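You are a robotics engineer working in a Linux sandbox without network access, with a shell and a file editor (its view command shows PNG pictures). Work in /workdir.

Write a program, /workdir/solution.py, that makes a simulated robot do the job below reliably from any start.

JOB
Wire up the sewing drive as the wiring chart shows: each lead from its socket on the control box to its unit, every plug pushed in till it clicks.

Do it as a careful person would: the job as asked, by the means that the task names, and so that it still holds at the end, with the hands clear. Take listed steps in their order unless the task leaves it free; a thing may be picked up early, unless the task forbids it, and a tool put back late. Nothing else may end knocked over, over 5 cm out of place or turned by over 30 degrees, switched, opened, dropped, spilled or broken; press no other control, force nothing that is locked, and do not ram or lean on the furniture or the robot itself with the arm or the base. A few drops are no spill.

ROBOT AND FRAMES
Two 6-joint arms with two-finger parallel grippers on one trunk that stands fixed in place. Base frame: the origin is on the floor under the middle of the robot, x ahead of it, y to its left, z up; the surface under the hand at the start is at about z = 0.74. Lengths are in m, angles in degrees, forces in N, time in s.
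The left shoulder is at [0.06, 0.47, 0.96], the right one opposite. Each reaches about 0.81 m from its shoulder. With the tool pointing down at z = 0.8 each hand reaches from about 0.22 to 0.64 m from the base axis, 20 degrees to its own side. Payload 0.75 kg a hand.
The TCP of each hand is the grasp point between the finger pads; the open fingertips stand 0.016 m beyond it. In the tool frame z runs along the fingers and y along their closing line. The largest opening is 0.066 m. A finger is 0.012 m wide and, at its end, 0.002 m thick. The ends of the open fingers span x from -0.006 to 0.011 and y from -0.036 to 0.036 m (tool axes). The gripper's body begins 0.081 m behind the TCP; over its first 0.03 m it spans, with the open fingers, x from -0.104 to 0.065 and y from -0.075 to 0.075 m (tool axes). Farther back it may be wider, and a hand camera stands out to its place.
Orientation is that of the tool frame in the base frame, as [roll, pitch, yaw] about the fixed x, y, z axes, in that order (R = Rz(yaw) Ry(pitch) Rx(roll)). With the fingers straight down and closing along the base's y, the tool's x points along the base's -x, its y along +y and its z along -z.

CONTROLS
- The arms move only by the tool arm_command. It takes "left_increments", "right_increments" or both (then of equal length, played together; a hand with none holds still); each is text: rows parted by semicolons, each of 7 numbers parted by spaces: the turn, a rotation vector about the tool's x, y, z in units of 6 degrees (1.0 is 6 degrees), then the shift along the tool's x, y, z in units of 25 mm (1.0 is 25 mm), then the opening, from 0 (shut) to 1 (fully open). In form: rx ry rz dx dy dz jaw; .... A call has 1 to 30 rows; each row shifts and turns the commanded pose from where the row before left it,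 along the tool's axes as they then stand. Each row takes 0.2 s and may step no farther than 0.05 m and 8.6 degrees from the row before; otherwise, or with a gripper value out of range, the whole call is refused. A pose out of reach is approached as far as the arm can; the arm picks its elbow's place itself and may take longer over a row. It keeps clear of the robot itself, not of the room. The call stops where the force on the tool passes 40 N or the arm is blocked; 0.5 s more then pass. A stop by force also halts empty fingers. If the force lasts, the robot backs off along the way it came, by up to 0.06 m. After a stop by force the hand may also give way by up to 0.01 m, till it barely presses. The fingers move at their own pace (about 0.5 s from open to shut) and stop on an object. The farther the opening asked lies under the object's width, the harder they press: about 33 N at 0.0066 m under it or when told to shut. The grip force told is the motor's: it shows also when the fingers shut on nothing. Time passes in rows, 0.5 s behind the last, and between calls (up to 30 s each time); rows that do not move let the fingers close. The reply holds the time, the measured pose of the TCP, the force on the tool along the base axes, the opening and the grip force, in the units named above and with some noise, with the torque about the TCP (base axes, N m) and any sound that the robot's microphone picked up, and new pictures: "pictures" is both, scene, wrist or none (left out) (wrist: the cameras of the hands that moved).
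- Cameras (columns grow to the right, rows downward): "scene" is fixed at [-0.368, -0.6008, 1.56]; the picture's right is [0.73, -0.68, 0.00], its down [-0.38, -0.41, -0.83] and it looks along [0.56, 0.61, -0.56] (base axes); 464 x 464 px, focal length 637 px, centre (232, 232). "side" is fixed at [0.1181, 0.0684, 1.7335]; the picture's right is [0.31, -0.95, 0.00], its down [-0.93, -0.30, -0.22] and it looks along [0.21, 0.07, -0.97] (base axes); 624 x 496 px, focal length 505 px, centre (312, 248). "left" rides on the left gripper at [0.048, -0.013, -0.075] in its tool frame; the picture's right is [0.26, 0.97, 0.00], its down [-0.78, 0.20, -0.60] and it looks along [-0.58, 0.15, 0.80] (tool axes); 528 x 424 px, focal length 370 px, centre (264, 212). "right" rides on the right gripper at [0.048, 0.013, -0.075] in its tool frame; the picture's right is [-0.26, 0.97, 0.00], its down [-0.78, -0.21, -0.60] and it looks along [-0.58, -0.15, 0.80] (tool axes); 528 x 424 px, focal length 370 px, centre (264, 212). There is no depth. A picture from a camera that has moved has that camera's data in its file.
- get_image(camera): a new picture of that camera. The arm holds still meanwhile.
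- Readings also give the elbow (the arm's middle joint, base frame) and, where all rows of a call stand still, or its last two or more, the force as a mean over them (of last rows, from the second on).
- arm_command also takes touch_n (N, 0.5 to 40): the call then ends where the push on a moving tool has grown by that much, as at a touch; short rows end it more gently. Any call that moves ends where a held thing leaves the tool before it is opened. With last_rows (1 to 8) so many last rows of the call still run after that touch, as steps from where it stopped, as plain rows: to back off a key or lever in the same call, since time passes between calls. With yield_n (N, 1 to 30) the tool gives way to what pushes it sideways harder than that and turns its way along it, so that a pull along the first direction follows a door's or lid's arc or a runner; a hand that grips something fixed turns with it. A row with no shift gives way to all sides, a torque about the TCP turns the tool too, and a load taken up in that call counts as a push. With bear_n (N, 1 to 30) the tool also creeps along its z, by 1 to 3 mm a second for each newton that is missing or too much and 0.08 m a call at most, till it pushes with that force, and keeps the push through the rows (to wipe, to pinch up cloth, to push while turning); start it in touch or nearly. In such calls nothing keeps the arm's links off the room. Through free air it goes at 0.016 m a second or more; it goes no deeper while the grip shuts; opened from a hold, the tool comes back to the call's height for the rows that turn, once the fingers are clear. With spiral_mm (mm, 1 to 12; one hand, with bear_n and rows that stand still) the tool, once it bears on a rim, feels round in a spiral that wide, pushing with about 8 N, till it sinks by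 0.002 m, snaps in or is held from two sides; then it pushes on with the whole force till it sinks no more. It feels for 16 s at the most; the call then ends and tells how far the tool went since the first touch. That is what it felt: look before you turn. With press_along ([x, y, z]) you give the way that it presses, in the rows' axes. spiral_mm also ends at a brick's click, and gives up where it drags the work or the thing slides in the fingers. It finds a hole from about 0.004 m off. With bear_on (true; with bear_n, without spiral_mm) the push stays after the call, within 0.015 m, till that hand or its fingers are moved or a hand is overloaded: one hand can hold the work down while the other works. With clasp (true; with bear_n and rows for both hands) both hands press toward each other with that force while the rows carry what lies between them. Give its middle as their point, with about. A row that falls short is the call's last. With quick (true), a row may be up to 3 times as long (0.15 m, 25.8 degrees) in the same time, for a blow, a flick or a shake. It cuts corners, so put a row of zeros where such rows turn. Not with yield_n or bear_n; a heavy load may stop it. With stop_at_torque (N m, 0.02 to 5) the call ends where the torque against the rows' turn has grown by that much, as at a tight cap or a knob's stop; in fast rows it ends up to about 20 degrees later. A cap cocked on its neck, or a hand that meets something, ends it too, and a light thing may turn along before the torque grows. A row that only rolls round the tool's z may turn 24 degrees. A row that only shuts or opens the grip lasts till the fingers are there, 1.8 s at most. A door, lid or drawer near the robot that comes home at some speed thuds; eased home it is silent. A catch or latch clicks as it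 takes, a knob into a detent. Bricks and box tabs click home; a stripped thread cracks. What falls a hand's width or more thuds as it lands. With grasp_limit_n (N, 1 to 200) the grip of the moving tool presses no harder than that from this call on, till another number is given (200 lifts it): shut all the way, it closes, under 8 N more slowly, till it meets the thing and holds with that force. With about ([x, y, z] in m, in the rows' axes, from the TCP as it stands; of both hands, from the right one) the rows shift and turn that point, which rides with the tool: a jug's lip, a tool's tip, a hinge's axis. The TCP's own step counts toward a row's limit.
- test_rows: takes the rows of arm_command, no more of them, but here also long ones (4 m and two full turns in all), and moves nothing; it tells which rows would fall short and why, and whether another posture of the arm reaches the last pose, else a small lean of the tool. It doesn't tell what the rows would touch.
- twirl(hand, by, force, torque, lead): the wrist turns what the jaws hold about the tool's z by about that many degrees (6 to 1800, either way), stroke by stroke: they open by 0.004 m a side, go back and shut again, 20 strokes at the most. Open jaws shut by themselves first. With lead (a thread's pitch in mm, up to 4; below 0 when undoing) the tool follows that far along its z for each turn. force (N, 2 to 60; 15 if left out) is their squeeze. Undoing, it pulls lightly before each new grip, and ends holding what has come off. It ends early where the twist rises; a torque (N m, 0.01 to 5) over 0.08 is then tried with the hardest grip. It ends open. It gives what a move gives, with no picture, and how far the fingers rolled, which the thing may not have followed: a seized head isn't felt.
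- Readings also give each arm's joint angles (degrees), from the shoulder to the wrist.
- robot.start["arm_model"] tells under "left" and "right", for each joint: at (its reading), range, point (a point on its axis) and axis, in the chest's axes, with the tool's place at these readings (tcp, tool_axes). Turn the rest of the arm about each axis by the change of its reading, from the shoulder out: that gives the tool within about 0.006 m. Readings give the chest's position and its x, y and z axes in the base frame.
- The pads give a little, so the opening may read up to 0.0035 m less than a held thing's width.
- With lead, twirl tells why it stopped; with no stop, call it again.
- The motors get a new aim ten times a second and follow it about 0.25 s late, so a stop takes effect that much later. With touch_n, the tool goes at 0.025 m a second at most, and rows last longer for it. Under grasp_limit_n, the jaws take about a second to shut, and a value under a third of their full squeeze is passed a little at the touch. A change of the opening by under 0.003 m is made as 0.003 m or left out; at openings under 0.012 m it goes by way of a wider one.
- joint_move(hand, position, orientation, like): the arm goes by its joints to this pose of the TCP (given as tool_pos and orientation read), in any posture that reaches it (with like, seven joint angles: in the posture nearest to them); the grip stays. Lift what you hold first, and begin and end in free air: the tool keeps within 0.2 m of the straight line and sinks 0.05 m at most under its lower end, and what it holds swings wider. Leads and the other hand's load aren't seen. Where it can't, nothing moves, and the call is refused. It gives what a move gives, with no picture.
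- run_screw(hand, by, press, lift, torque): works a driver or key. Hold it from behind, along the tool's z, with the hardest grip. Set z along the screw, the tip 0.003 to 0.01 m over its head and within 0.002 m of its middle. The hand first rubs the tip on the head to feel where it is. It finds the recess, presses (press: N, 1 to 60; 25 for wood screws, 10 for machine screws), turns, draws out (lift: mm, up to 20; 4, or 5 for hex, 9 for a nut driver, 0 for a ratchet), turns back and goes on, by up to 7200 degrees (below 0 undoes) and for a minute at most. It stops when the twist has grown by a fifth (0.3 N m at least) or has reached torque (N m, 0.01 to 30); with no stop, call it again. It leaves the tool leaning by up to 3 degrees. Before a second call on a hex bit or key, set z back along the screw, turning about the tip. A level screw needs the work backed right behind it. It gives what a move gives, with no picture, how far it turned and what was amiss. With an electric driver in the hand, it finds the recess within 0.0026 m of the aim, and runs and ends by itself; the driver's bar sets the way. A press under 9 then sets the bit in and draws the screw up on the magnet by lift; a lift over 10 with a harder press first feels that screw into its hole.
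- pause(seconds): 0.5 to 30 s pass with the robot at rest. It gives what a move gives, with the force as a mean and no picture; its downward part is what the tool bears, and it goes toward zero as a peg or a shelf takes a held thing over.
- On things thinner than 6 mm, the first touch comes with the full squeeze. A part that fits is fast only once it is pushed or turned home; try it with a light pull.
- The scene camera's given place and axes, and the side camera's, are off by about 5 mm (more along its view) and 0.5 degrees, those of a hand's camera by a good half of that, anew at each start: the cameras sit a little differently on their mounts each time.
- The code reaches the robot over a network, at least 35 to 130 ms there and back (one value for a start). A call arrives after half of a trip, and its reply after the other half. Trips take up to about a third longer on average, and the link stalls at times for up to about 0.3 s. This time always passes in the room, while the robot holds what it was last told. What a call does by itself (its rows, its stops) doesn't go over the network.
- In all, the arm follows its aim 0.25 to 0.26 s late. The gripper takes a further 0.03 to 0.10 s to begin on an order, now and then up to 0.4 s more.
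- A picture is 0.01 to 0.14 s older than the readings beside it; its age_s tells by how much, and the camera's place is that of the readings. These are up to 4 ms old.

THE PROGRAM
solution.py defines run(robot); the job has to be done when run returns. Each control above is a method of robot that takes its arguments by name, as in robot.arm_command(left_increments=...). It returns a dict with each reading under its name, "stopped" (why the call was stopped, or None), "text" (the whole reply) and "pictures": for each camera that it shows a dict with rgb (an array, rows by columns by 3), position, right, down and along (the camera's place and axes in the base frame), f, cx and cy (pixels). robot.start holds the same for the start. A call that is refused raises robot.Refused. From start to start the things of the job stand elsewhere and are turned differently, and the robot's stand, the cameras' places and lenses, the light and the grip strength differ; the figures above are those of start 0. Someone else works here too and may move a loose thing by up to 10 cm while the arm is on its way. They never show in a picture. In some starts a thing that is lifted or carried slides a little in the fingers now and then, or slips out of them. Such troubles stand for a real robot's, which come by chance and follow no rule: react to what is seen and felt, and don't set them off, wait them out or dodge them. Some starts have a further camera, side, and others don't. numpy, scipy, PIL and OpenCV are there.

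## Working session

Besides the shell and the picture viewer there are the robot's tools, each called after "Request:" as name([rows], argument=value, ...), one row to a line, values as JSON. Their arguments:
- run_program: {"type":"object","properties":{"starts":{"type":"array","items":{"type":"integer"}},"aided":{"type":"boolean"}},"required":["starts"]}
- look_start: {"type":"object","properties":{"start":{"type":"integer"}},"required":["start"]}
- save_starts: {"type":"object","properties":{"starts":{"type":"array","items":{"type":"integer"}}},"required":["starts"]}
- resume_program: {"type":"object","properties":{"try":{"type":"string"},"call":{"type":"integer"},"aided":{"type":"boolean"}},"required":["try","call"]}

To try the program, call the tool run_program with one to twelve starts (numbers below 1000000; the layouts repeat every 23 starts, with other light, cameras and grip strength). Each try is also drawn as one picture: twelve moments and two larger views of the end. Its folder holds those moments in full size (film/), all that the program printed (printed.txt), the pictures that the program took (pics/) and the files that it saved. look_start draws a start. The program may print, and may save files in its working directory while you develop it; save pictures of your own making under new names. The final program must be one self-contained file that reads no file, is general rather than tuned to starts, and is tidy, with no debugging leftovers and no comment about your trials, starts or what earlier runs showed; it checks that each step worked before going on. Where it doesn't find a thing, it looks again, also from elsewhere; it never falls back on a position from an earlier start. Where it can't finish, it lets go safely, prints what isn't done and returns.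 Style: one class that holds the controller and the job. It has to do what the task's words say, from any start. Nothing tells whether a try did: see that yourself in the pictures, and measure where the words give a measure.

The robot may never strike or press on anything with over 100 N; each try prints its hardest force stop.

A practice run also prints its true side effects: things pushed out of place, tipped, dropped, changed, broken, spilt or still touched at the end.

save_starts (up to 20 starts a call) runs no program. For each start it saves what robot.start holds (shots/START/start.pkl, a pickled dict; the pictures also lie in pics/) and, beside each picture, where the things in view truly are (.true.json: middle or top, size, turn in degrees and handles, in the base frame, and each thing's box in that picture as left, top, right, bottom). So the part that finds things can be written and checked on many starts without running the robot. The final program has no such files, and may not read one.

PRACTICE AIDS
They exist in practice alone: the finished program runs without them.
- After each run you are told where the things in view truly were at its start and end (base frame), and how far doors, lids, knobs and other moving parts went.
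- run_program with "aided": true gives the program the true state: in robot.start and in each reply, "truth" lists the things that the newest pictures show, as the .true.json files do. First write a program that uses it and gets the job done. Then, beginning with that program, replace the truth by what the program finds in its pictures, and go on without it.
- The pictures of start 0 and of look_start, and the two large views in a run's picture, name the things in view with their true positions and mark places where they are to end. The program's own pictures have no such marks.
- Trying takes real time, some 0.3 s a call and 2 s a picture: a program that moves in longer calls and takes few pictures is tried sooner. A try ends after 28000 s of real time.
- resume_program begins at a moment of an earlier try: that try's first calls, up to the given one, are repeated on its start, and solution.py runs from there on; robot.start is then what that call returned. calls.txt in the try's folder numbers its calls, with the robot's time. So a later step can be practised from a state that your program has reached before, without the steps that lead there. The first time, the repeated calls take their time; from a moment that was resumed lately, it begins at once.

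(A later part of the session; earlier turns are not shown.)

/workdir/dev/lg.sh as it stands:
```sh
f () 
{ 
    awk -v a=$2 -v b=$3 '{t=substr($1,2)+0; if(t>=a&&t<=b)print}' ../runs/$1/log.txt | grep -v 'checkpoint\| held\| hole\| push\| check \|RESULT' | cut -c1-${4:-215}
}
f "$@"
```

View /workdir/v/a.png

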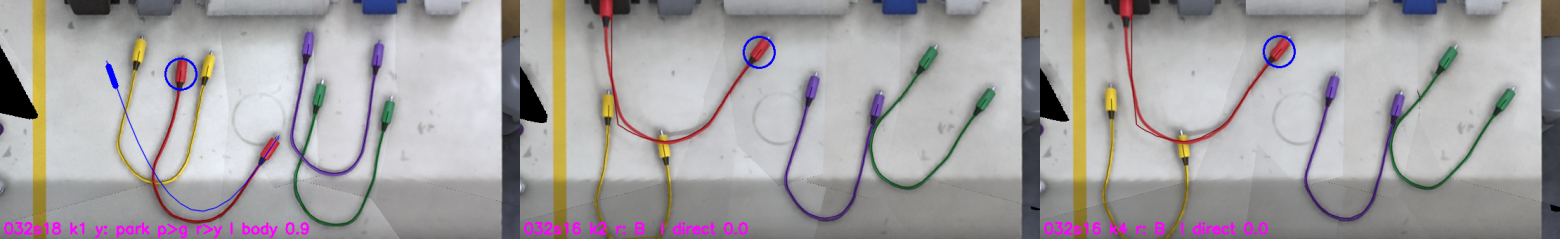

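Request:
run_program(starts=[24,27,28,29,30,31,19,20,44,22,41])

```text
start 24: the program ran to its end; ended at 956 s after 786 calls; force stops 0; side effects: none; picture: runs/033_start24/film.png
truly, at the start (base frame, m): red lead middle [0.33, -0.071, 0.743]; red plug middle [0.417, 0.009, 0.747], turned -71.0 degrees; red plug middle [0.447, -0.082, 0.747], turned -69.0 degrees; yellow lead middle [0.293, 0.195, 0.743]; yellow plug middle [0.365, 0.291, 0.747], turned -62.0 degrees; yellow plug middle [0.412, 0.202, 0.747], turned -62.0 degrees; green lead middle [0.342, -0.294, 0.743]; green plug middle [0.415, -0.2, 0.747], turned -63.0 degrees; green plug middle [0.461, -0.289, 0.747], turned -63.0 degrees; purple lead middle [0.305, -0.161, 0.747]; purple plug middle [0.393, -0.088, 0.747], turned 144.0 degrees; purple plug middle [0.388, -0.158, 0.748], turned 75.0 degrees; keeper nut middle [0.404, 0.377, 0.749], turned -90.0 degrees; guide roller middle [0.254, 0.387, 0.747], turned -90.0 degrees; keeper plate middle [0.325, 0.413, 0.744], turned -90.0 degrees; wiring chart middle [0.675, 0.023, 0.873], turned -90.0 degrees
truly, at the end (base frame, m): red lead middle [0.391, 0.134, 0.76]; red plug middle [0.483, 0.25, 0.782], turned -89.0 degrees; red plug middle [0.483, 0.021, 0.782], turned -90.0 degrees; yellow lead middle [0.381, 0.068, 0.76]; yellow plug middle [0.481, 0.16, 0.782], turned -90.0 degrees; yellow plug middle [0.482, -0.021, 0.781], turned -89.0 degrees; green lead middle [0.389, -0.049, 0.761]; green plug middle [0.483, 0.063, 0.782], turned -89.0 degrees; green plug middle [0.482, -0.16, 0.782], turned -90.0 degrees; purple lead middle [0.384, -0.162, 0.775]; purple plug middle [0.482, -0.063, 0.782], turned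 91.0 degrees; purple plug middle [0.483, -0.25, 0.782], turned -90.0 degrees; keeper plate middle [0.325, 0.413, 0.744], turned -90.0 degrees; black lock pin middle [0.365, 0.503, 0.771], turned -90.0 degrees; keeper nut middle [0.404, 0.377, 0.749], turned -90.0 degrees; green stop pin middle [0.409, 0.503, 0.78], turned -90.0 degrees

start 27: the program ran to its end; ended at 795 s after 679 calls; force stops 0; side effects: none; picture: runs/033_start27/film.png
truly, at the start (base frame, m): red lead middle [0.306, 0.026, 0.744]; red plug middle [0.388, 0.111, 0.747], turned -66.0 degrees; red plug middle [0.425, 0.022, 0.747], turned -71.0 degrees; yellow lead middle [0.307, 0.243, 0.743]; yellow plug middle [0.421, 0.28, 0.747], turned -97.0 degrees; yellow plug middle [0.409, 0.181, 0.747], turned -97.0 degrees; green lead middle [0.288, -0.136, 0.743]; green plug middle [0.382, -0.062, 0.747], turned -77.0 degrees; green plug middle [0.405, -0.159, 0.747], turned -77.0 degrees; purple lead middle [0.382, 0.002, 0.743]; purple plug middle [0.482, 0.069, 0.747], turned -81.0 degrees; purple plug middle [0.497, -0.031, 0.747], turned -81.0 degrees; keeper nut middle [0.454, 0.477, 0.749], turned -90.0 degrees; guide roller middle [0.304, 0.487, 0.747], turned -90.0 degrees; keeper plate middle [0.375, 0.513, 0.744], turned -90.0 degrees; keeper nut middle [0.454, 0.533, 0.749], turned -90.0 degrees
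truly, at the end (base frame, m): red lead middle [0.438, 0.235, 0.763]; red plug middle [0.532, 0.349, 0.781], turned -88.0 degrees; red plug middle [0.531, 0.122, 0.781], turned -91.0 degrees; yellow lead middle [0.432, 0.17, 0.759]; yellow plug middle [0.531, 0.26, 0.782], turned -89.0 degrees; yellow plug middle [0.532, 0.079, 0.781], turned -90.0 degrees; green lead middle [0.438, 0.05, 0.765]; green plug middle [0.533, 0.162, 0.782], turned -88.0 degrees; green plug middle [0.532, -0.061, 0.782], turned -88.0 degrees; purple lead middle [0.433, -0.057, 0.76]; purple plug middle [0.532, 0.037, 0.782], turned -89.0 degrees; purple plug middle [0.533, -0.15, 0.781], turned -90.0 degrees; guide roller middle [0.304, 0.487, 0.747], turned -90.0 degrees; keeper plate middle [0.375, 0.513, 0.744], turned -90.0 degrees; guide roller middle [0.304, 0.545, 0.747], turned -90.0 degrees; keeper nut middle [0.454, 0.477, 0.749], turned -90.0 degrees

start 28: the program ran to its end; ended at 1670 s after 1368 calls; force stops 0; side effects: none; picture: runs/033_start28/film.png
truly, at the start (base frame, m): red lead middle [0.338, -0.029, 0.743]; red plug middle [0.437, 0.036, 0.747], turned -81.0 degrees; red plug middle [0.452, -0.062, 0.747], turned -81.0 degrees; yellow lead middle [0.34, 0.192, 0.743]; yellow plug middle [0.453, 0.231, 0.747], turned -96.0 degrees; yellow plug middle [0.443, 0.131, 0.747], turned -96.0 degrees; green lead middle [0.249, -0.194, 0.743]; green plug middle [0.369, -0.19, 0.747], turned -113.0 degrees; green plug middle [0.33, -0.282, 0.747], turned -113.0 degrees; purple lead middle [0.266, -0.065, 0.744]; purple plug middle [0.376, -0.018, 0.747], turned -90.0 degrees; purple plug middle [0.373, -0.116, 0.747], turned -91.0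 degrees; wiring chart middle [0.673, -0.106, 0.873], turned -91.0 degrees; keeper nut middle [0.404, 0.377, 0.749], turned -90.0 degrees; guide roller middle [0.254, 0.387, 0.747], turned -90.0 degrees; keeper plate middle [0.325, 0.413, 0.744], turned -90.0 degrees
truly, at the end (base frame, m): red lead middle [0.389, 0.139, 0.764]; red plug middle [0.483, 0.25, 0.782], turned -89.0 degrees; red plug middle [0.483, 0.022, 0.782], turned -92.0 degrees; yellow lead middle [0.383, 0.071, 0.76]; yellow plug middle [0.482, 0.16, 0.782], turned -90.0 degrees; yellow plug middle [0.483, -0.021, 0.782], turned -90.0 degrees; green lead middle [0.337, -0.022, 0.754]; green plug middle [0.482, 0.063, 0.782], turned -89.0 degrees; green plug middle [0.321, -0.197, 0.748], turned -164.0 degrees; purple lead middle [0.383, -0.164, 0.759]; purple plug middle [0.482, -0.064, 0.781], turned -89.0 degrees; purple plug middle [0.482, -0.25, 0.781], turned -90.0 degrees; guide roller middle [0.254, 0.387, 0.747], turned -90.0 degrees; guide roller middle [0.254, 0.445, 0.747], turned -90.0 degrees; black lock pin middle [0.365, 0.503, 0.771], turned -90.0 degrees; green stop pin middle [0.409, 0.503, 0.78], turned -90.0 degrees
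GAVE UP

start 29: the program ran to its end; ended at 1018 s after 853 calls; force stops 0; side effects: none; picture: runs/033_start29/film.png
truly, at the start (base frame, m): red lead middle [0.31, 0.03, 0.743]; red plug middle [0.425, 0.059, 0.747], turned -100.0 degrees; red plug middle [0.407, -0.039, 0.747], turned -100.0 degrees; yellow lead middle [0.263, 0.19, 0.743]; yellow plug middle [0.38, 0.216, 0.747], turned -102.0 degrees; yellow plug middle [0.359, 0.118, 0.747], turned -102.0 degrees; green lead middle [0.31, -0.166, 0.744]; green plug middle [0.435, -0.132, 0.747], turned -96.0 degrees; green plug middle [0.397, -0.235, 0.747], turned -97.0 degrees; purple lead middle [0.287, -0.155, 0.743]; purple plug middle [0.381, -0.082, 0.747], turned -77.0 degrees; purple plug middle [0.402, -0.174, 0.747], turned -74.0 degrees; guide roller middle [0.254, 0.337, 0.747], turned -90.0 degrees; keeper nut middle [0.404, 0.327, 0.749], turned -90.0 degrees; keeper plate middle [0.325, 0.363, 0.744], turned -90.0 degrees; guide roller middle [0.254, 0.395, 0.747], turned -90.0 degrees
truly, at the end (base frame, m): red lead middle [0.39, 0.084, 0.76]; red plug middle [0.483, 0.199, 0.782], turned -89.0 degrees; red plug middle [0.483, -0.029, 0.782], turned -89.0 degrees; yellow lead middle [0.382, 0.019, 0.76]; yellow plug middle [0.483, 0.109, 0.782], turned -89.0 degrees; yellow plug middle [0.483, -0.071, 0.781], turned -90.0 degrees; green lead middle [0.387, -0.099, 0.765]; green plug middle [0.481, 0.013, 0.782], turned -89.0 degrees; green plug middle [0.482, -0.21, 0.782], turned -89.0 degrees; purple lead middle [0.383, -0.205, 0.76]; purple plug middle [0.483, -0.113, 0.782], turned -90.0 degrees; purple plug middle [0.482, -0.299, 0.781],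 turned -91.0 degrees; black lock pin middle [0.365, 0.453, 0.771], turned -90.0 degrees; guide roller middle [0.254, 0.337, 0.747], turned -90.0 degrees; guide roller middle [0.254, 0.395, 0.747], turned -90.0 degrees; keeper plate middle [0.325, 0.363, 0.744], turned -90.0 degrees

start 30: the program ran to its end; ended at 1453 s after 1151 calls; force stops 1, the hardest at 40 N; side effects: none; picture: runs/033_start30/film.png
truly, at the start (base frame, m): red lead middle [0.397, 0.163, 0.743]; red plug middle [0.506, 0.21, 0.747], turned -92.0 degrees; red plug middle [0.503, 0.109, 0.747], turned -91.0 degrees; yellow lead middle [0.378, 0.081, 0.744]; yellow plug middle [0.461, 0.163, 0.747], turned -72.0 degrees; yellow plug middle [0.498, 0.07, 0.747], turned -70.0 degrees; green lead middle [0.287, -0.097, 0.745]; green plug middle [0.403, -0.081, 0.747], turned -109.0 degrees; green plug middle [0.378, -0.174, 0.747], turned -105.0 degrees; purple lead middle [0.322, 0.003, 0.745]; purple plug middle [0.42, 0.062, 0.747], turned -84.0 degrees; purple plug middle [0.439, -0.028, 0.747], turned -82.0 degrees; guide roller middle [0.304, 0.387, 0.747], turned -90.0 degrees; keeper nut middle [0.454, 0.377, 0.749], turned -90.0 degrees; keeper plate middle [0.375, 0.413, 0.744], turned -90.0 degrees; keeper nut middle [0.454, 0.433, 0.749], turned -90.0 degrees
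truly, at the end (base frame, m): red lead middle [0.44, 0.133, 0.762]; red plug middle [0.532, 0.249, 0.782], turned -88.0 degrees; red plug middle [0.533, 0.021, 0.782], turned -91.0 degrees; yellow lead middle [0.432, 0.068, 0.761]; yellow plug middle [0.533, 0.16, 0.782], turned -89.0 degrees; yellow plug middle [0.532, -0.021, 0.781], turned -89.0 degrees; green lead middle [0.438, -0.049, 0.761]; green plug middle [0.533, 0.063, 0.782], turned -89.0 degrees; green plug middle [0.533, -0.16, 0.782], turned -90.0 degrees; purple lead middle [0.433, -0.156, 0.759]; purple plug middle [0.532, -0.063, 0.781], turned -91.0 degrees; purple plug middle [0.532, -0.25, 0.781], turned -91.0 degrees; guide roller middle [0.304, 0.387, 0.747], turned -90.0 degrees; keeper plate middle [0.375, 0.413, 0.744], turned -90.0 degrees; black lock pin middle [0.415, 0.503, 0.771], turned -90.0 degrees; keeper nut middle [0.454, 0.377, 0.749], turned -90.0 degrees

start 31: the program ran to its end; ended at 842 s after 694 calls; force stops 0; side effects: none; picture: runs/033_start31/film.png
truly, at the start (base frame, m): red lead middle [0.307, 0.172, 0.743]; red plug middle [0.407, 0.219, 0.747], turned -96.0 degrees; red plug middle [0.423, 0.119, 0.747], turned -93.0 degrees; yellow lead middle [0.257, 0.271, 0.744]; yellow plug middle [0.346, 0.355, 0.747], turned -68.0 degrees; yellow plug middle [0.371, 0.267, 0.748], turned -66.0 degrees; green lead middle [0.256, -0.154, 0.743]; green plug middle [0.333, -0.063, 0.747], turned -65.0 degrees; green plug middle [0.376, -0.153, 0.747], turned -65.0 degrees; purple lead middle [0.28, 0.152, 0.744]; purple plug middle [0.396, 0.153, 0.747], turned -111.0 degrees; purple plug middle [0.37, 0.081, 0.747], turned -105.0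 degrees; keeper nut middle [0.404, 0.477, 0.749], turned -90.0 degrees; guide roller middle [0.254, 0.487, 0.747], turned -90.0 degrees; wiring chart middle [0.675, 0.057, 0.873], turned -91.0 degrees; keeper plate middle [0.325, 0.513, 0.744], turned -90.0 degrees
truly, at the end (base frame, m): red lead middle [0.39, 0.234, 0.76]; red plug middle [0.482, 0.349, 0.782], turned -88.0 degrees; red plug middle [0.483, 0.121, 0.782], turned -90.0 degrees; yellow lead middle [0.381, 0.173, 0.763]; yellow plug middle [0.482, 0.261, 0.783], turned -92.0 degrees; yellow plug middle [0.481, 0.08, 0.782], turned -92.0 degrees; green lead middle [0.389, 0.052, 0.761]; green plug middle [0.481, 0.163, 0.782], turned -90.0 degrees; green plug middle [0.482, -0.06, 0.782], turned -89.0 degrees; purple lead middle [0.383, -0.057, 0.76]; purple plug middle [0.483, 0.037, 0.782], turned -89.0 degrees; purple plug middle [0.483, -0.15, 0.782], turned -91.0 degrees; guide roller middle [0.254, 0.487, 0.747], turned -90.0 degrees; keeper plate middle [0.325, 0.513, 0.744], turned -90.0 degrees; keeper nut middle [0.404, 0.477, 0.749], turned -90.0 degrees; guide roller middle [0.254, 0.545, 0.747], turned -90.0 degrees

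start 19: the program ran to its end; ended at 1031 s after 887 calls; force stops 0; side effects: none; picture: runs/033_start19/film.png
truly, at the start (base frame, m): red lead middle [0.3, -0.081, 0.743]; red plug middle [0.423, -0.075, 0.747], turned -112.0 degrees; red plug middle [0.376, -0.167, 0.747], turned -109.0 degrees; yellow lead middle [0.316, 0.162, 0.743]; yellow plug middle [0.424, 0.211, 0.747], turned -90.0 degrees; yellow plug middle [0.424, 0.111, 0.747], turned -90.0 degrees; green lead middle [0.348, -0.313, 0.743]; green plug middle [0.466, -0.301, 0.747], turned -109.0 degrees; green plug middle [0.434, -0.395, 0.747], turned -109.0 degrees; purple lead middle [0.289, -0.072, 0.744]; purple plug middle [0.381, -0.019, 0.747], turned -91.0 degrees; purple plug middle [0.412, -0.099, 0.747], turned -82.0 degrees; keeper nut middle [0.404, 0.277, 0.749], turned -90.0 degrees; guide roller middle [0.254, 0.287, 0.747], turned -90.0 degrees; keeper plate middle [0.325, 0.313, 0.744], turned -90.0 degrees; keeper nut middle [0.404, 0.333, 0.749], turned -90.0 degrees
truly, at the end (base frame, m): red lead middle [0.39, 0.035, 0.759]; red plug middle [0.483, 0.15, 0.782], turned -89.0 degrees; red plug middle [0.482, -0.079, 0.781], turned -91.0 degrees; yellow lead middle [0.382, -0.029, 0.761]; yellow plug middle [0.483, 0.061, 0.782], turned -92.0 degrees; yellow plug middle [0.483, -0.121, 0.782], turned -91.0 degrees; green lead middle [0.388, -0.148, 0.763]; green plug middle [0.483, -0.037, 0.782], turned -89.0 degrees; green plug middle [0.482, -0.26, 0.782], turned -91.0 degrees; purple lead middle [0.382, -0.257, 0.76]; purple plug middle [0.481, -0.163, 0.782], turned -89.0 degrees; purple plug middle [0.483, -0.35, 0.782], turned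 -91.0 degrees; black lock pin middle [0.365, 0.403, 0.771], turned -90.0 degrees; green stop pin middle [0.409, 0.403, 0.78], turned -90.0 degrees; guide roller middle [0.254, 0.345, 0.747], turned -90.0 degrees; guide roller middle [0.254, 0.403, 0.747], turned -90.0 degrees

start 20: the program ran to its end; ended at 1052 s after 838 calls; force stops 0; side effects: none; picture: runs/033_start20/film.png
truly, at the start (base frame, m): red lead middle [0.339, 0.177, 0.743]; red plug middle [0.441, 0.237, 0.747], turned -85.0 degrees; red plug middle [0.451, 0.138, 0.747], turned -85.0 degrees; yellow lead middle [0.268, 0.216, 0.744]; yellow plug middle [0.374, 0.273, 0.747], turned -85.0 degrees; yellow plug middle [0.378, 0.174, 0.747], turned -86.0 degrees; green lead middle [0.369, -0.063, 0.743]; green plug middle [0.447, 0.026, 0.747], turned -69.0 degrees; green plug middle [0.489, -0.066, 0.747], turned -66.0 degrees; purple lead middle [0.325, 0.015, 0.744]; purple plug middle [0.421, 0.078, 0.747], turned -85.0 degrees; purple plug middle [0.444, -0.023, 0.747], turned -86.0 degrees; guide roller middle [0.304, 0.487, 0.747], turned -90.0 degrees; keeper nut middle [0.454, 0.477, 0.749], turned -90.0 degrees; keeper plate middle [0.375, 0.513, 0.744], turned -90.0 degrees; guide roller middle [0.304, 0.545, 0.747], turned -90.0 degrees
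truly, at the end (base frame, m): red lead middle [0.44, 0.234, 0.76]; red plug middle [0.532, 0.349, 0.781], turned -88.0 degrees; red plug middle [0.532, 0.121, 0.782], turned -91.0 degrees; yellow lead middle [0.433, 0.17, 0.76]; yellow plug middle [0.533, 0.26, 0.782], turned -91.0 degrees; yellow plug middle [0.533, 0.079, 0.782], turned -90.0 degrees; green lead middle [0.438, 0.053, 0.763]; green plug middle [0.532, 0.163, 0.781], turned -90.0 degrees; green plug middle [0.533, -0.06, 0.782], turned -89.0 degrees; purple lead middle [0.433, -0.057, 0.762]; purple plug middle [0.533, 0.037, 0.782], turned -91.0 degrees; purple plug middle [0.532, -0.15, 0.782], turned -89.0 degrees; guide roller middle [0.304, 0.487, 0.747], turned -90.0 degrees; guide roller middle [0.304, 0.545, 0.747], turned -90.0 degrees; keeper plate middle [0.375, 0.513, 0.744], turned -90.0 degrees; keeper nut middle [0.454, 0.477, 0.749], turned -90.0 degrees

start 44: the program ran to its end; ended at 1072 s after 848 calls; force stops 0; side effects: none; picture: runs/033_start44/film.png
truly, at the start (base frame, m): red lead middle [0.252, 0.135, 0.743]; red plug middle [0.37, 0.147, 0.747], turned -109.0 degrees; red plug middle [0.337, 0.052, 0.748], turned -110.0 degrees; yellow lead middle [0.325, 0.284, 0.743]; yellow plug middle [0.416, 0.361, 0.747], turned -74.0 degrees; yellow plug middle [0.443, 0.265, 0.747], turned -74.0 degrees; green lead middle [0.317, -0.053, 0.744]; green plug middle [0.404, 0.028, 0.748], turned -70.0 degrees; green plug middle [0.436, -0.067, 0.747], turned -74.0 degrees; purple lead middle [0.334, 0.023, 0.743]; purple plug middle [0.44, 0.078, 0.747], turned -88.0 degrees; purple plug middle [0.444, -0.023, 0.747], turned -88.0 degrees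; keeper nut middle [0.404, 0.477, 0.749], turned -90.0 degrees; arm handle middle [0.469, 0.533, 0.771], turned -90.0 degrees; keeper nut middle [0.404, 0.533, 0.749], turned -90.0 degrees; keeper plate middle [0.325, 0.513, 0.744], turned -90.0 degrees
truly, at the end (base frame, m): red lead middle [0.39, 0.239, 0.763]; red plug middle [0.483, 0.35, 0.782], turned -89.0 degrees; red plug middle [0.483, 0.121, 0.782], turned -90.0 degrees; yellow lead middle [0.382, 0.17, 0.759]; yellow plug middle [0.483, 0.26, 0.782], turned -89.0 degrees; yellow plug middle [0.482, 0.08, 0.781], turned -92.0 degrees; green lead middle [0.389, 0.051, 0.763]; green plug middle [0.483, 0.162, 0.782], turned -89.0 degrees; green plug middle [0.483, -0.061, 0.782], turned -88.0 degrees; purple lead middle [0.382, -0.057, 0.761]; purple plug middle [0.483, 0.037, 0.782], turned -89.0 degrees; purple plug middle [0.483, -0.15, 0.782], turned -91.0 degrees; guide roller middle [0.254, 0.487, 0.747], turned -90.0 degrees; keeper nut middle [0.404, 0.477, 0.749], turned -90.0 degrees; keeper plate middle [0.325, 0.513, 0.744], turned -90.0 degrees; guide roller middle [0.254, 0.545, 0.747], turned -90.0 degrees

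start 22: the program ran to its end; ended at 1217 s after 996 calls; force stops 0; side effects: none; picture: runs/033_start22/film.png
truly, at the start (base frame, m): red lead middle [0.365, 0.153, 0.743]; red plug middle [0.469, 0.207, 0.747], turned -87.0 degrees; red plug middle [0.477, 0.107, 0.747], turned -87.0 degrees; yellow lead middle [0.344, 0.312, 0.743]; yellow plug middle [0.419, 0.405, 0.747], turned -63.0 degrees; yellow plug middle [0.463, 0.316, 0.747], turned -63.0 degrees; green lead middle [0.292, 0.032, 0.745]; green plug middle [0.412, 0.022, 0.748], turned -117.0 degrees; green plug middle [0.36, -0.066, 0.747], turned -122.0 degrees; purple lead middle [0.389, 0.09, 0.744]; purple plug middle [0.489, 0.153, 0.747], turned -81.0 degrees; purple plug middle [0.503, 0.063, 0.747], turned -79.0 degrees; keeper nut middle [0.454, 0.477, 0.749], turned -90.0 degrees; guide roller middle [0.304, 0.487, 0.747], turned -90.0 degrees; keeper plate middle [0.375, 0.513, 0.744], turned -90.0 degrees; arm handle middle [0.519, 0.533, 0.771], turned -90.0 degrees
truly, at the end (base frame, m): red lead middle [0.44, 0.233, 0.759]; red plug middle [0.531, 0.349, 0.781], turned -89.0 degrees; red plug middle [0.533, 0.121, 0.782], turned -90.0 degrees; yellow lead middle [0.431, 0.171, 0.76]; yellow plug middle [0.531, 0.26, 0.782], turned -91.0 degrees; yellow plug middle [0.531, 0.079, 0.782], turned -91.0 degrees; green lead middle [0.437, 0.052, 0.764]; green plug middle [0.531, 0.162, 0.782], turned -88.0 degrees; green plug middle [0.532, -0.06, 0.782], turned -90.0 degrees; purple lead middle [0.433, -0.056, 0.76]; purple plug middle [0.532, 0.038, 0.782], turned -92.0 degrees; purple plug middle [0.532, -0.15, 0.782], turned -91.0 degrees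; guide roller middle [0.304, 0.487, 0.747], turned -90.0 degrees; keeper plate middle [0.375, 0.513, 0.744], turned -90.0 degrees; keeper nut middle [0.454, 0.477, 0.749], turned -90.0 degrees; keeper nut middle [0.454, 0.533, 0.749], turned -90.0 degrees

start 41: the program ran to its end; ended at 949 s after 811 calls; force stops 0; side effects: none; picture: runs/033_start41/film.png
truly, at the start (base frame, m): red lead middle [0.301, 0.196, 0.744]; red plug middle [0.415, 0.225, 0.747], turned -101.0 degrees; red plug middle [0.398, 0.127, 0.747], turned -100.0 degrees; yellow lead middle [0.326, 0.257, 0.743]; yellow plug middle [0.443, 0.283, 0.747], turned -102.0 degrees; yellow plug middle [0.421, 0.185, 0.747], turned -103.0 degrees; green lead middle [0.263, 0.005, 0.743]; green plug middle [0.381, 0.027, 0.747], turned -104.0 degrees; green plug middle [0.356, -0.07, 0.747], turned -104.0 degrees; purple lead middle [0.337, 0.01, 0.744]; purple plug middle [0.452, 0.042, 0.747], turned -99.0 degrees; purple plug middle [0.436, -0.056, 0.747], turned -99.0 degrees; keeper nut middle [0.404, 0.477, 0.749], turned -90.0 degrees; keeper plate middle [0.325, 0.513, 0.744], turned -90.0 degrees; arm handle middle [0.469, 0.533, 0.771], turned -90.0 degrees; keeper nut middle [0.404, 0.533, 0.749], turned -90.0 degrees
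truly, at the end (base frame, m): red lead middle [0.389, 0.233, 0.764]; red plug middle [0.481, 0.349, 0.782], turned -88.0 degrees; red plug middle [0.483, 0.121, 0.782], turned -90.0 degrees; yellow lead middle [0.382, 0.169, 0.76]; yellow plug middle [0.483, 0.26, 0.782], turned -89.0 degrees; yellow plug middle [0.481, 0.079, 0.782], turned -91.0 degrees; green lead middle [0.387, 0.051, 0.765]; green plug middle [0.482, 0.162, 0.782], turned -88.0 degrees; green plug middle [0.482, -0.06, 0.783], turned -90.0 degrees; purple lead middle [0.382, -0.057, 0.762]; purple plug middle [0.483, 0.037, 0.782], turned -90.0 degrees; purple plug middle [0.482, -0.15, 0.782], turned -90.0 degrees; keeper plate middle [0.325, 0.513, 0.744], turned -90.0 degrees; keeper nut middle [0.404, 0.477, 0.749], turned -90.0 degrees; guide roller middle [0.254, 0.545, 0.747], turned -90.0 degrees; keeper nut middle [0.404, 0.533, 0.749], turned -90.0 degrees
```

```bash
cd /workdir/dev; cp sew.py sew_v7.py; python3 sumry.py 033; cat ../runs/033_start*/printed.txt | head
```

```text
033_start19 [1031] SCANT8 | [120]g>__: r laid SCANT8 | [186]p>LA: r +9/16 SCANT7 | [272]y>__: l laid | [319]p>D: r +7/22 | [387]r>MO: l +8/15 SCANT5 | [467]r>B: r +8/23 | [533]g>A: r +9/30 | [605]g>FO: r laid | [660]g>FO: r NOLINE laid SETBACK | [724]g>FO: r +9/21 | [788]y>C: l laid | [842]y>C: r +9/26 | [907]y>TR: l laid | [957]y>TR: l +11/29 
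   checks ?X* 10. 9.8 9.6 10. 8.9 10.3 9.4 10.6
033_start20 [1052] SCANT8 | [128]y>__: l laid SCANT8 | [192]y>__: l laid SCANT8 | [256]r>MO: l +8/20 SCANT7 | [336]r>B: l +8/16 SCANT6 | [418]y>C: l +8/22 SCANT5 | [508]y>TR: l +11/21 SCANT4 | [598]p>__: l laid SCANT4 | [670]p>__: r laid | [725]g>A: l +11/25 | [794]g>FO: r +9/28 | [860]p>LA: rGRIPFAIL(pic138) SETBACK | [902]p>LA: r +9/21 | [973]p>D: l +8/17 
   checks 10.6 10.4 10.1 9.9 10.9 9.5 9.7 9.7
033_start22 [1217] SCANT8 | [124]g>__: l !stopped in row 1 (left hand): the held thing  !snag[0.427 0.024 0.804] SETBACK SCANT8 | [185]g>__: r laid SCANT8 | [250]g>__: lGRIPFAIL(pic54) SETBACK SCANT8 | [307]g>__: l laid SCANT8 | [376]p>LA: l !stopped in row 1 (left hand): the held thing  !snag[0.495 0.077 0.804] SETBACK SCANT8 | [438]p>LA: l laid SCANT8 | [512]p>LA: l laid SCANT8 | [582]p>LA: r +9/18 SCANT7 | [672]p>D: l +11/25 | [744]y>__: l laid | [790]r>MO: l +9/17 SCANT5 | [870]r>B: l +8/19 | [931]y>C: l +6/21 | [999]y>TR: l +10/17 | [1063]g>A: l +8/16 | [1131]g>FO: r +21/26 
   checks 10.7 9.5 12.5 9.3 9.5 8.2 10.8 10.2
033_start24 [956] SCANT8 | [122]y>__: l laid SCANT8 | [186]p>LA: r laid | [239]r>MO: l +8/19 SCANT7 | [322]r>B: l +8/20 | [388]g>A: r laid | [442]g>A: l +8/22 | [509]g>FO: r +9/23 | [572]y>C: l laid | [628]y>C: r +9/23 | [696]y>TR: l +9/21 | [763]p>LA: r laid | [818]p>D: r +7/22 | [888]p>LA: r +8/22 
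   checks 9.8 9.3 8.4 8.8 9.2 9.1 8.7 8.7
033_start27 [795] SCANT8 | [122]r>MO: l +8/21 SCANT7 | [205]y>C: l NOLINE laid SETBACK | [270]y>TR: l +7/20 | [330]y>C: l +8/20 | [395]r>B: l +10/27 | [468]g>__: l laid | [519]p>LA: r +9/28 | [583]p>D: l +6/27 | [648]g>A: l +8/20 | [718]g>FO: r +9/23 
   checks ?X* 7.9 8.5 7.8 9. 8.3 8.9 8.2 8.8
033_start28 [1670] SCANT8 | [120]p>LA: r +9/18 SCANT7 | [200]p>__: r laid SCANT7 | [267]r>__: l laid SCANT7 | [335]y>C: l laid SCANT7 | [403]y>C: r +7/21 SCANT6 | [485]y>TR: l NOLINE laid SETBACK SCANT6 | [562]y>TR: l +11/21 SCANT5 | [645]r>MO: l +8/18 SCANT4 | [731]r>B: r laid SCANT4 | [806]r>B: l NOLINE laid SETBACK SCANT4 | [875]r>B: l +15/31 SCANT3 | [962]p>__: r laid SCANT3 | [1026]p>__: r laid SCANT3 | [1090]p>__: r laid SCANT3 | [1155]p>__: r laid SCANT3 | [1220]p>__: r laid SCANT3 | [1286]p>__: r laid SCANT3 | [1351]p>__: r laid SCANT3 | [1417]p>__: r laid SCANT3 | [1482]g>A: r laid SCANT3 | [1549]p>D: r +13/26 | [1619]g>A: l +8/21 
   checks ?X* ?X*
033_start29 [1018] SCANT8 | [120]y>__: l laid SCANT8 | [181]r>MO: l +8/17 SCANT7 | [259]r>B: r +9/25 SCANT6 | [337]y>C: l laid SCANT6 | [404]y>C: r +9/27 SCANT5 | [484]y>TR: l +8/22 SCANT4 | [568]g>__: r laid SCANT4 | [629]g>__: r laid | [680]p>LA: r +10/20 SCANT3 | [758]p>D: r +7/21 | [823]g>A: l +10/27 | [890]g>FO: r laid | [948]g>FO: r +9/19 
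   checks 9.1 10.4 10.7 9.3 10.4 10.6 10.6 10.5
033_start30 [1453] SCANT8 | [122]p>LA: r +13/25 SCANT7 | [209]g>A: lGRIPFAIL(pic42) SETBACK SCANT7 | [267]g>A: l NO30/22 !stopped in row 2 (left hand): the force on th !snag[0.527 0.068 0.801] +14/30 SCANT6 | [383]g>__: rCORD SCANT6 | [448]p>D: r +7/19 SCANT5 | [533]g>FO: r +7/24 SCANT4 | [614]y>C: lCORDGRIPFAIL(pic102) SETBACK SCANT4 | [672]y>C: rCORD SCANT4 | [740]y>C: r +13/23 SCANT3 | [824]y>__: lGRIPFAIL(pic137) SETBACK SCANT3 | [878]y>__: lGRIPFAIL(pic148) SETBACK SCANT3 | [934]y>__: lGRIPFAIL(pic159) SETBACK SCANT3 | [987]y>__: lGRIPFAIL(pic170) SETBACK SCANT3 | [1041]y>__: lGRIPFAIL(pic181) SETBACK SCANT3 | [1094]y>__: lGRIPFAIL(pic192) SETBACK SCANT3 | [1148]r>B: l +8/16 SCANT2 | [1226]r>MO: l +8/19 | [1286]y>TR: lCORDGRIPFAIL(pic223) SETBACK | [1330]y>TR: lCORD | [1378]y>TR: l +8/22 
   checks 8.5 8.2 8.3 10. 7.8 8.2 8.9 9.7
033_start31 [842] SCANT8 | [123]g>__: l laid SCANT8 | [190]p>LA: r +9/23 SCANT7 | [275]p>D: l +8/17 | [345]y>__: l laid | [392]r>MO: l +12/23 SCANT5 | [478]r>B: l +8/19 | [542]g>A: l +11/19 | [617]g>FO: r +9/19 | [686]y>C: l +19/25 | [766]y>TR: l +11/20 
   checks 10.5 9.4 9.9 9.4 9.9 9.3 10.2 10.3
033_start41 [949] SCANT8 | [120]r>__: l laid SCANT8 | [183]r>__: l laid SCANT8 | [247]y>C: l +16/23 SCANT7 | [329]y>TR: l +8/18 SCANT6 | [400]r>MO: l +8/21 SCANT5 | [480]r>B: l +8/19 SCANT4 | [562]p>__: l laid SCANT4 | [630]p>__: r laid | [680]g>A: l +8/16 | [743]g>FO: r +17/23 | [814]p>LA: r +9/19 | [877]p>D: l +8/23 
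   checks 9.8 8.7 9.4 9.1 10. 8.5 9.6 8.9
033_start44 [1072] SCANT8 | [128]y>__: l laid SCANT8 | [196]r>MO: l +11/20 SCANT7 | [283]r>__: l laid SCANT7 | [356]y>C: l +11/26 SCANT6 | [447]r>B: l laid SCANT6 | [525]g>__: r laid SCANT6 | [592]g>__: l laid | [648]y>TR: l +8/20 | [716]r>B: l +7/21 | [786]p>LA: r +9/24 | [853]p>D: l +8/22 | [927]g>A: l +8/23 | [996]g>FO: r +9/22 
   checks 10.1 9.7 9.7 9.6 9.4 9.2 9.4 9.6
GAVE UP
```

```bash
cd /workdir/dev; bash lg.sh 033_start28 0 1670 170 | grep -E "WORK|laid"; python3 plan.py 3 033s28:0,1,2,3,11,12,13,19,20
```

```text
[120] WORK purple [ 0.366 -0.117  0.747] -> LAMP [ 0.492 -0.251  0.782] for yellow {'r': ['p']} aside 0.00
[200] WORK purple [ 0.374 -0.028  0.747] -> __ [ 0.493 -0.064  0.782] for yellow {'g': ['p'], 'r': ['p']} aside 0.00
[228]  laid at [ 0.283 -0.18   0.748] -21
[267] WORK red [0.431 0.036 0.747] -> __ [0.495 0.249 0.782] for yellow {'g': ['p']} aside 0.00
[295]  laid at [0.284 0.018 0.75 ] -0
[335] WORK yellow [0.438 0.131 0.747] -> C [ 0.493 -0.022  0.782] for yellow {'g': ['p']} aside 0.00
[363]  laid at [0.284 0.059 0.748] 40
[403] WORK yellow [0.289 0.056 0.747] -> C [ 0.493 -0.022  0.782] for yellow {'g': ['p']} aside 0.00
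[485] WORK yellow [0.327 0.15  0.747] -> TREADLE [0.494 0.159 0.782] for yellow {'g': ['p'], 'r': ['y']} aside 0.00
[519]  laid at [0.33  0.2   0.748] 40
[562] WORK yellow [0.344 0.219 0.747] -> TREADLE [0.494 0.159 0.782] for yellow {'g': ['p']} aside 0.00
[645] WORK red [0.285 0.012 0.747] -> MOTOR [0.495 0.249 0.782] for red {'g': ['p']} aside 0.00
[731] WORK red [ 0.37  -0.008  0.747] -> B [0.493 0.02  0.782] for red {'g': ['p']} aside 0.00
[765]  laid at [0.285 0.1   0.75 ] -0
[806] WORK red [0.288 0.103 0.747] -> B [0.493 0.02  0.782] for red {'g': ['p']} aside 0.00
[832]  laid at [0.285 0.119 0.748] 0
[875] WORK red [0.286 0.119 0.747] -> B [0.493 0.02  0.782] for red {'g': ['p']} aside 0.00
[962] WORK purple [ 0.292 -0.181  0.748] -> __ [ 0.493 -0.064  0.782] for green {'g': ['p']} aside 0.00
[988]  laid at [ 0.284 -0.18   0.749] -21
[1026] WORK purple [ 0.288 -0.181  0.747] -> __ [ 0.493 -0.064  0.782] for green {'g': ['p']} aside 0.00
[1053]  laid at [ 0.283 -0.181  0.749] -20
[1090] WORK purple [ 0.29  -0.177  0.747] -> __ [ 0.493 -0.064  0.782] for green {'g': ['p']} aside 0.00
[1117]  laid at [ 0.284 -0.18   0.751] -21
[1155] WORK purple [ 0.29  -0.178  0.747] -> __ [ 0.493 -0.064  0.782] for green {'g': ['p']} aside 0.00
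[1182]  laid at [ 0.283 -0.18   0.747] -20
[1220] WORK purple [ 0.29  -0.176  0.747] -> __ [ 0.493 -0.064  0.782] for green {'g': ['p']} aside 0.00
[1247]  laid at [ 0.284 -0.181  0.748] -21
[1286] WORK purple [ 0.289 -0.177  0.747] -> __ [ 0.493 -0.064  0.782] for green {'g': ['p']} aside 0.00
[1313]  laid at [ 0.283 -0.18   0.748] -21
[1351] WORK purple [ 0.289 -0.177  0.747] -> __ [ 0.493 -0.064  0.782] for green {'g': ['p']} aside 0.00
[1379]  laid at [ 0.283 -0.183  0.748] -20
[1417] WORK purple [ 0.29  -0.175  0.747] -> __ [ 0.493 -0.064  0.782] for green {'g': ['p']} aside 0.00
[1444]  laid at [ 0.284 -0.181  0.749] -21
[1482] WORK green [ 0.363 -0.187  0.747] -> A [0.494 0.062 0.782] for green {'g': ['p']} aside 0.00
[1509]  laid at [ 0.329 -0.019  0.75 ] -20
[1549] WORK purple [ 0.318 -0.124  0.748] -> D [ 0.493 -0.064  0.782] for purple {'g': ['p']} aside 0.00
[1619] WORK green [ 0.332 -0.02   0.747] -> A [0.494 0.062 0.782] for green {} aside 0.00
```

View /workdir/v/a.png

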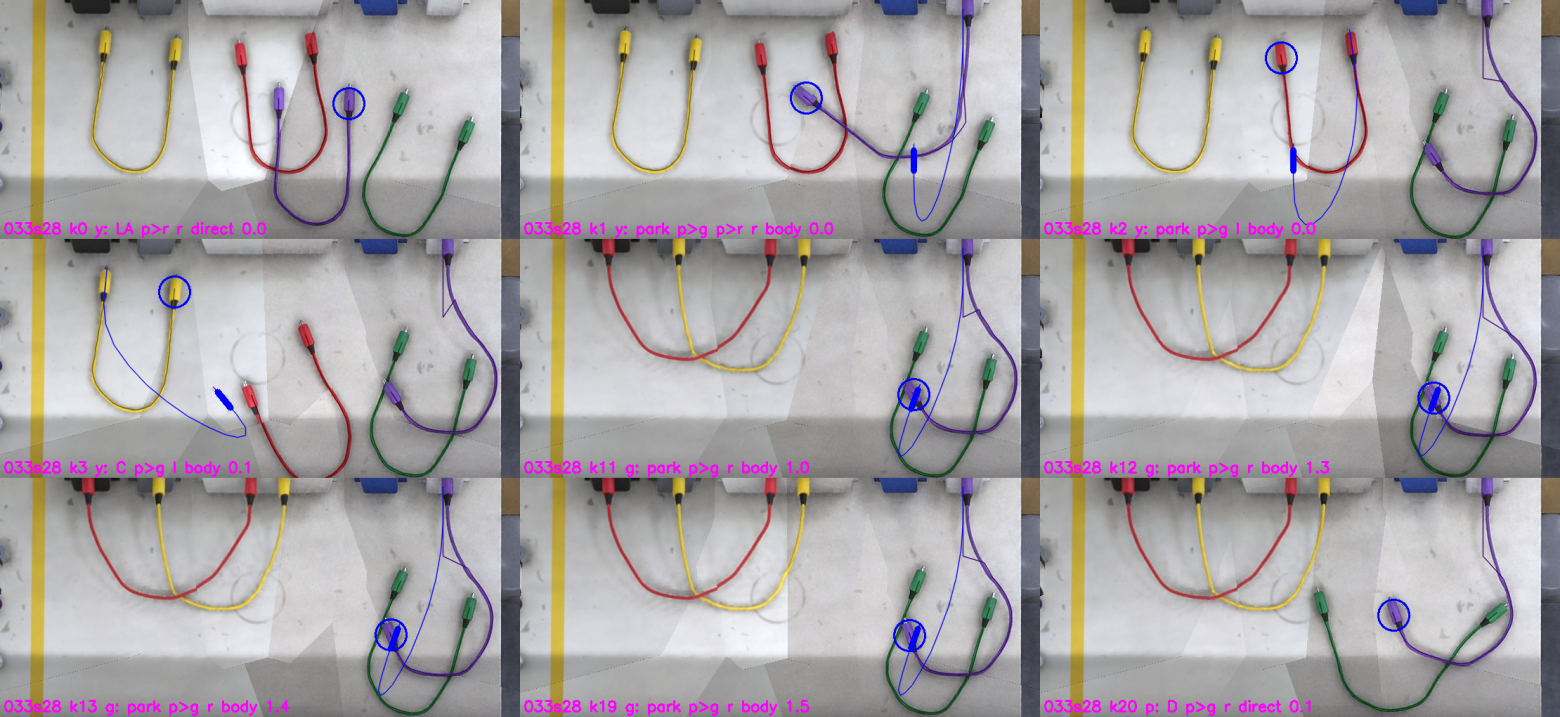

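```bash
cd /workdir/dev; awk '{t=substr($1,2)+0; if(t>=205&&t<=385)print}' ../runs/033_start30/log.txt | grep -v checkpoint | cut -c1-260; bash lg.sh 033_start30 600 1380 220 | grep -E "WORK|grip|laid"; python3 plan.py 3 033s30:0,1,2,3,6,8,9,10,17
```

```text
[209] scan True pic 41 [('r', 502, 115, -1), ('r', 506, 215, -1), ('g', 381, -168, -13), ('p', 419, 58, 55), ('y', 460, 168, 17), ('y', 499, 75, 19), ('g', 416, -80, -13)]
[209] WORK green [ 0.417 -0.08   0.747] -> A [0.55  0.069 0.782] for green {'r': ['y'], 'y': ['p'], 'p': ['g']} aside 0.00
[226]  grip False left direct cost 1.23 yaw -11 lean 29 roll -4 along -3 w 28 depth 4.0 draw [ 0. -0.] pic 42 w 0.0282 moved [1.4 1.8 0.5] z 7.9 tilt -0.9 miss [ 0.3 -1.4  4.4]
[237] RESULT False SETBACK
[267] scan True pic 51 [('r', 505, 216, -1), ('r', 502, 115, 0), ('y', 460, 168, 17), ('y', 498, 75, 20), ('g', 381, -168, -14), ('p', 420, 58, 55), ('g', 418, -80, -14)]
[267] WORK green [ 0.418 -0.081  0.747] -> A [0.55  0.069 0.782] for green {'r': ['y'], 'y': ['p'], 'p': ['g']} aside 0.00
[286]  grip True left direct cost 1.22 yaw -11 lean 29 roll -4 along -3 w 28 depth 4.0 draw [ 0. -0.] pic 52 w 0.0134 moved [1.2 1.1 0.8] z 8.2 tilt -0.9 miss [ 1.3 -1.2  3.1]
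[288]  held [ 4.6  1.8 15. ] lean 30.4 yaw -0.1 world [ 0.3889 -0.0699  0.8068] -13.3 89.4 [] pic 53
[297]  held [ 4.1  1.6 16. ] lean 30.1 yaw -1.4 world [0.4993 0.0694 0.7809] -0.2 90.0 [] pic 54
[297]  hole [-0.   0.8  0.2] roll 1
[329]  push False steps 30 Fmax 22 waist 7.1 [] | -7.8,-1.6,0.6 -3.5,1.3,0.1 -1.2,-0.9,0.1 0.7,-0.9,-0.9 1.4,-1.0,-0.9 3.0,-1.0,-1.2 3.0,-1.0,-1.2 2.9,-0.8,-0.9 2.7,-0.6,-0.4 2.8,-0.7,-0.4 2.9,-0.5,-0.2 3.9,-1.0,0.3 4.9,-1.0,0.1 4.9,-0.2,2.4 5.3,-0.7,2.5 5.9,-
[329]  held [ 6.   1.8 16.8] lean 38.7 yaw -1.2 world [0.5329 0.0698 0.7818] 0.4 81.7 [] pic 55
[330]   ! left ['stopped in row 2 (left hand): the force on the tool passed its limit at 40 N (the readings are from after the stop); the commanded pose is now the measured one']
[330]  ! SNAG left ['snag'] [0.527 0.068 0.801]
[344]  push True steps 14 Fmax 30 waist 6.9 [] | 8.1,-0.5,-2.6 8.3,-0.5,-2.7 7.9,-0.4,-2.3 6.3,0.0,0.0 7.0,-0.4,-0.4 7.0,-0.4,-0.4 7.1,-0.5,-0.5 7.1,-0.4,-0.5 7.1,-0.5,-0.5 7.2,-0.4,-0.5 7.2,-0.4,-0.5 7.1,-0.5,-0.5 7.4,-0.6,-0.4 7.6,0.2,3.7 8.0,-0.5,3.8 8.8,-1
[353] RESULT True wired
[383] scan True pic 64 [('r', 505, 115, 0), ('r', 505, 214, -1), ('y', 498, 74, 20), ('y', 460, 168, 17), ('g', 383, -164, -75), ('p', 414, 56, 85)]
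[383] WORK green [ 0.383 -0.165  0.747] -> __ [ 0.553 -0.154  0.782] for purple {'r': ['y'], 'y': ['p'], 'p': ['g']} aside 0.00
[614] WORK yellow [0.501 0.075 0.747] -> C [ 0.551 -0.015  0.782] for red {'r': ['y']} aside 0.00
[633]  grip False left CORD cost 2.96 yaw -2 lean 0 roll 0 along -144 w 28 depth 2.0 draw [-110.    3.] pic 102 w 0.0275 moved [1.3 2.9 0.4] z 8.0 tilt 0.8 miss [ 0.9 -1.   3. ]
[672] WORK yellow [0.501 0.075 0.747] -> C [ 0.551 -0.015  0.782] for red {'r': ['y']} aside 0.00
[693]  grip True right CORD cost 3.62 yaw 2 lean 10 roll 0 along -144 w 28 depth 1.2 draw [-80.  -3.] pic 113 w 0.0032 moved [0. 0. 0.] z 7.5 tilt 0.1 miss [ 0.5 -0.4  0.1]
[740] WORK yellow [0.425 0.058 0.747] -> C [ 0.551 -0.015  0.782] for red {'r': ['y']} aside 0.00
[758]  grip True right direct cost 1.01 yaw 12 lean 27 roll 4 along -3 w 21 depth 4.2 draw [0. 0.] pic 124 w 0.0134 moved [ 0.5 -1.4 -0.5] z 6.8 tilt 0.2 miss [-0.2  1.2  1.7]
[824] WORK yellow [0.421 0.145 0.747] -> __ [0.549 0.166 0.782] for red {'r': ['y']} aside 0.00
[840]  grip False left body cost 0.21 yaw 38 lean 0 roll 0 along -2 w 28 depth 7.0 draw [16. 12.] pic 137 w 0.0275 moved [ 1.   0.6 -0.2] z 7.6 tilt -0.0 miss [ 1.7 -1.   3.9]
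[878] WORK yellow [0.421 0.145 0.747] -> __ [0.549 0.166 0.782] for red {'r': ['y']} aside 0.00
[895]  grip False left body cost 0.27 yaw 38 lean 0 roll 0 along -2 w 28 depth 7.0 draw [16. 12.] pic 148 w 0.0275 moved [ 0.7  1.3 -0.2] z 7.5 tilt -0.0 miss [ 3.1 -3.1  5.2]
[934] WORK yellow [0.421 0.144 0.747] -> __ [0.549 0.166 0.782] for red {'r': ['y']} aside 0.00
[949]  grip False left body cost 0.18 yaw 41 lean 10 roll -0 along -2 w 28 depth 6.5 draw [15. 13.] pic 159 w 0.0272 moved [ 0.7  1.7 -0.4] z 7.3 tilt -1.1 miss [-0.6 -0.4  3.2]
[987] WORK yellow [0.421 0.145 0.747] -> __ [0.549 0.166 0.782] for red {'r': ['y']} aside 0.00
[1004]  grip False left body cost 0.22 yaw 41 lean 10 roll 0 along 4 w 28 depth 6.5 draw [15. 13.] pic 170 w 0.0282 moved [ 1.5  1.7 -0.2] z 7.5 tilt -0.8 miss [ 1.9 -0.6  3.7]
[1041] WORK yellow [0.422 0.144 0.747] -> __ [0.549 0.166 0.782] for red {'r': ['y']} aside 0.00
[1056]  grip False left body cost 0.19 yaw 41 lean 10 roll -0 along 4 w 28 depth 6.6 draw [15. 13.] pic 181 w 0.0282 moved [ 1.   0.7 -0.3] z 7.6 tilt -0.8 miss [-0.2 -1.1  3.8]
[1094] WORK yellow [0.421 0.144 0.747] -> __ [0.549 0.166 0.782] for red {'r': ['y']} aside 0.00
[1110]  grip False left body cost 0.30 yaw 41 lean 10 roll -0 along -2 w 28 depth 6.5 draw [15. 13.] pic 192 w 0.0278 moved [ 1.2  1.8 -0.3] z 7.4 tilt -0.9 miss [-0.2 -1.4  3.2]
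[1148] WORK red [0.503 0.116 0.747] -> B [0.551 0.027 0.782] for red {'r': ['y']} aside 0.00
[1164]  grip True left direct cost 0.17 yaw -1 lean 25 roll 0 along 0 w 28 depth 5.7 draw [ 0. -0.] pic 202 w 0.0134 moved [ 0.4  1.5 -0.2] z 7.5 tilt 0.6 miss [-0.5 -3.   2.9]
[1226] WORK red [0.507 0.21  0.747] -> MOTOR [0.548 0.256 0.782] for red {'r': ['y']} aside 0.00
[1242]  grip True left direct cost 0.00 yaw 22 lean 21 roll 0 along 0 w 28 depth 5.5 draw [0. 0.] pic 214 w 0.0134 moved [ 0.6  2.1 -0.3] z 7.1 tilt 0.7 miss [-0.9 -1.4  2.9]
[1286] WORK yellow [0.416 0.156 0.748] -> TREADLE [0.549 0.166 0.782] for yellow {} aside 0.00
[1305]  grip False left CORD cost 3.34 yaw 52 lean 0 roll 0 along -81 w 21 depth 2.0 draw [-78. -17.] pic 223 w 0.0205 moved [1.  2.1 0.1] z 8.0 tilt 0.5 miss [ 3.1 -1.7  5.1]
[1330] WORK yellow [0.417 0.156 0.748] -> TREADLE [0.549 0.166 0.782] for yellow {} aside 0.00
[1350]  grip True left CORD cost 3.22 yaw 52 lean 0 roll 0 along -65 w 28 depth 2.1 draw [-78. -17.] pic 230 w 0.0029 moved [0.3 1.6 0.1] z 8.0 tilt 0.4 miss [1.2 0.4 3.3]
[1378] WORK yellow [0.329 0.144 0.747] -> TREADLE [0.549 0.166 0.782] for yellow {} aside 0.00
```

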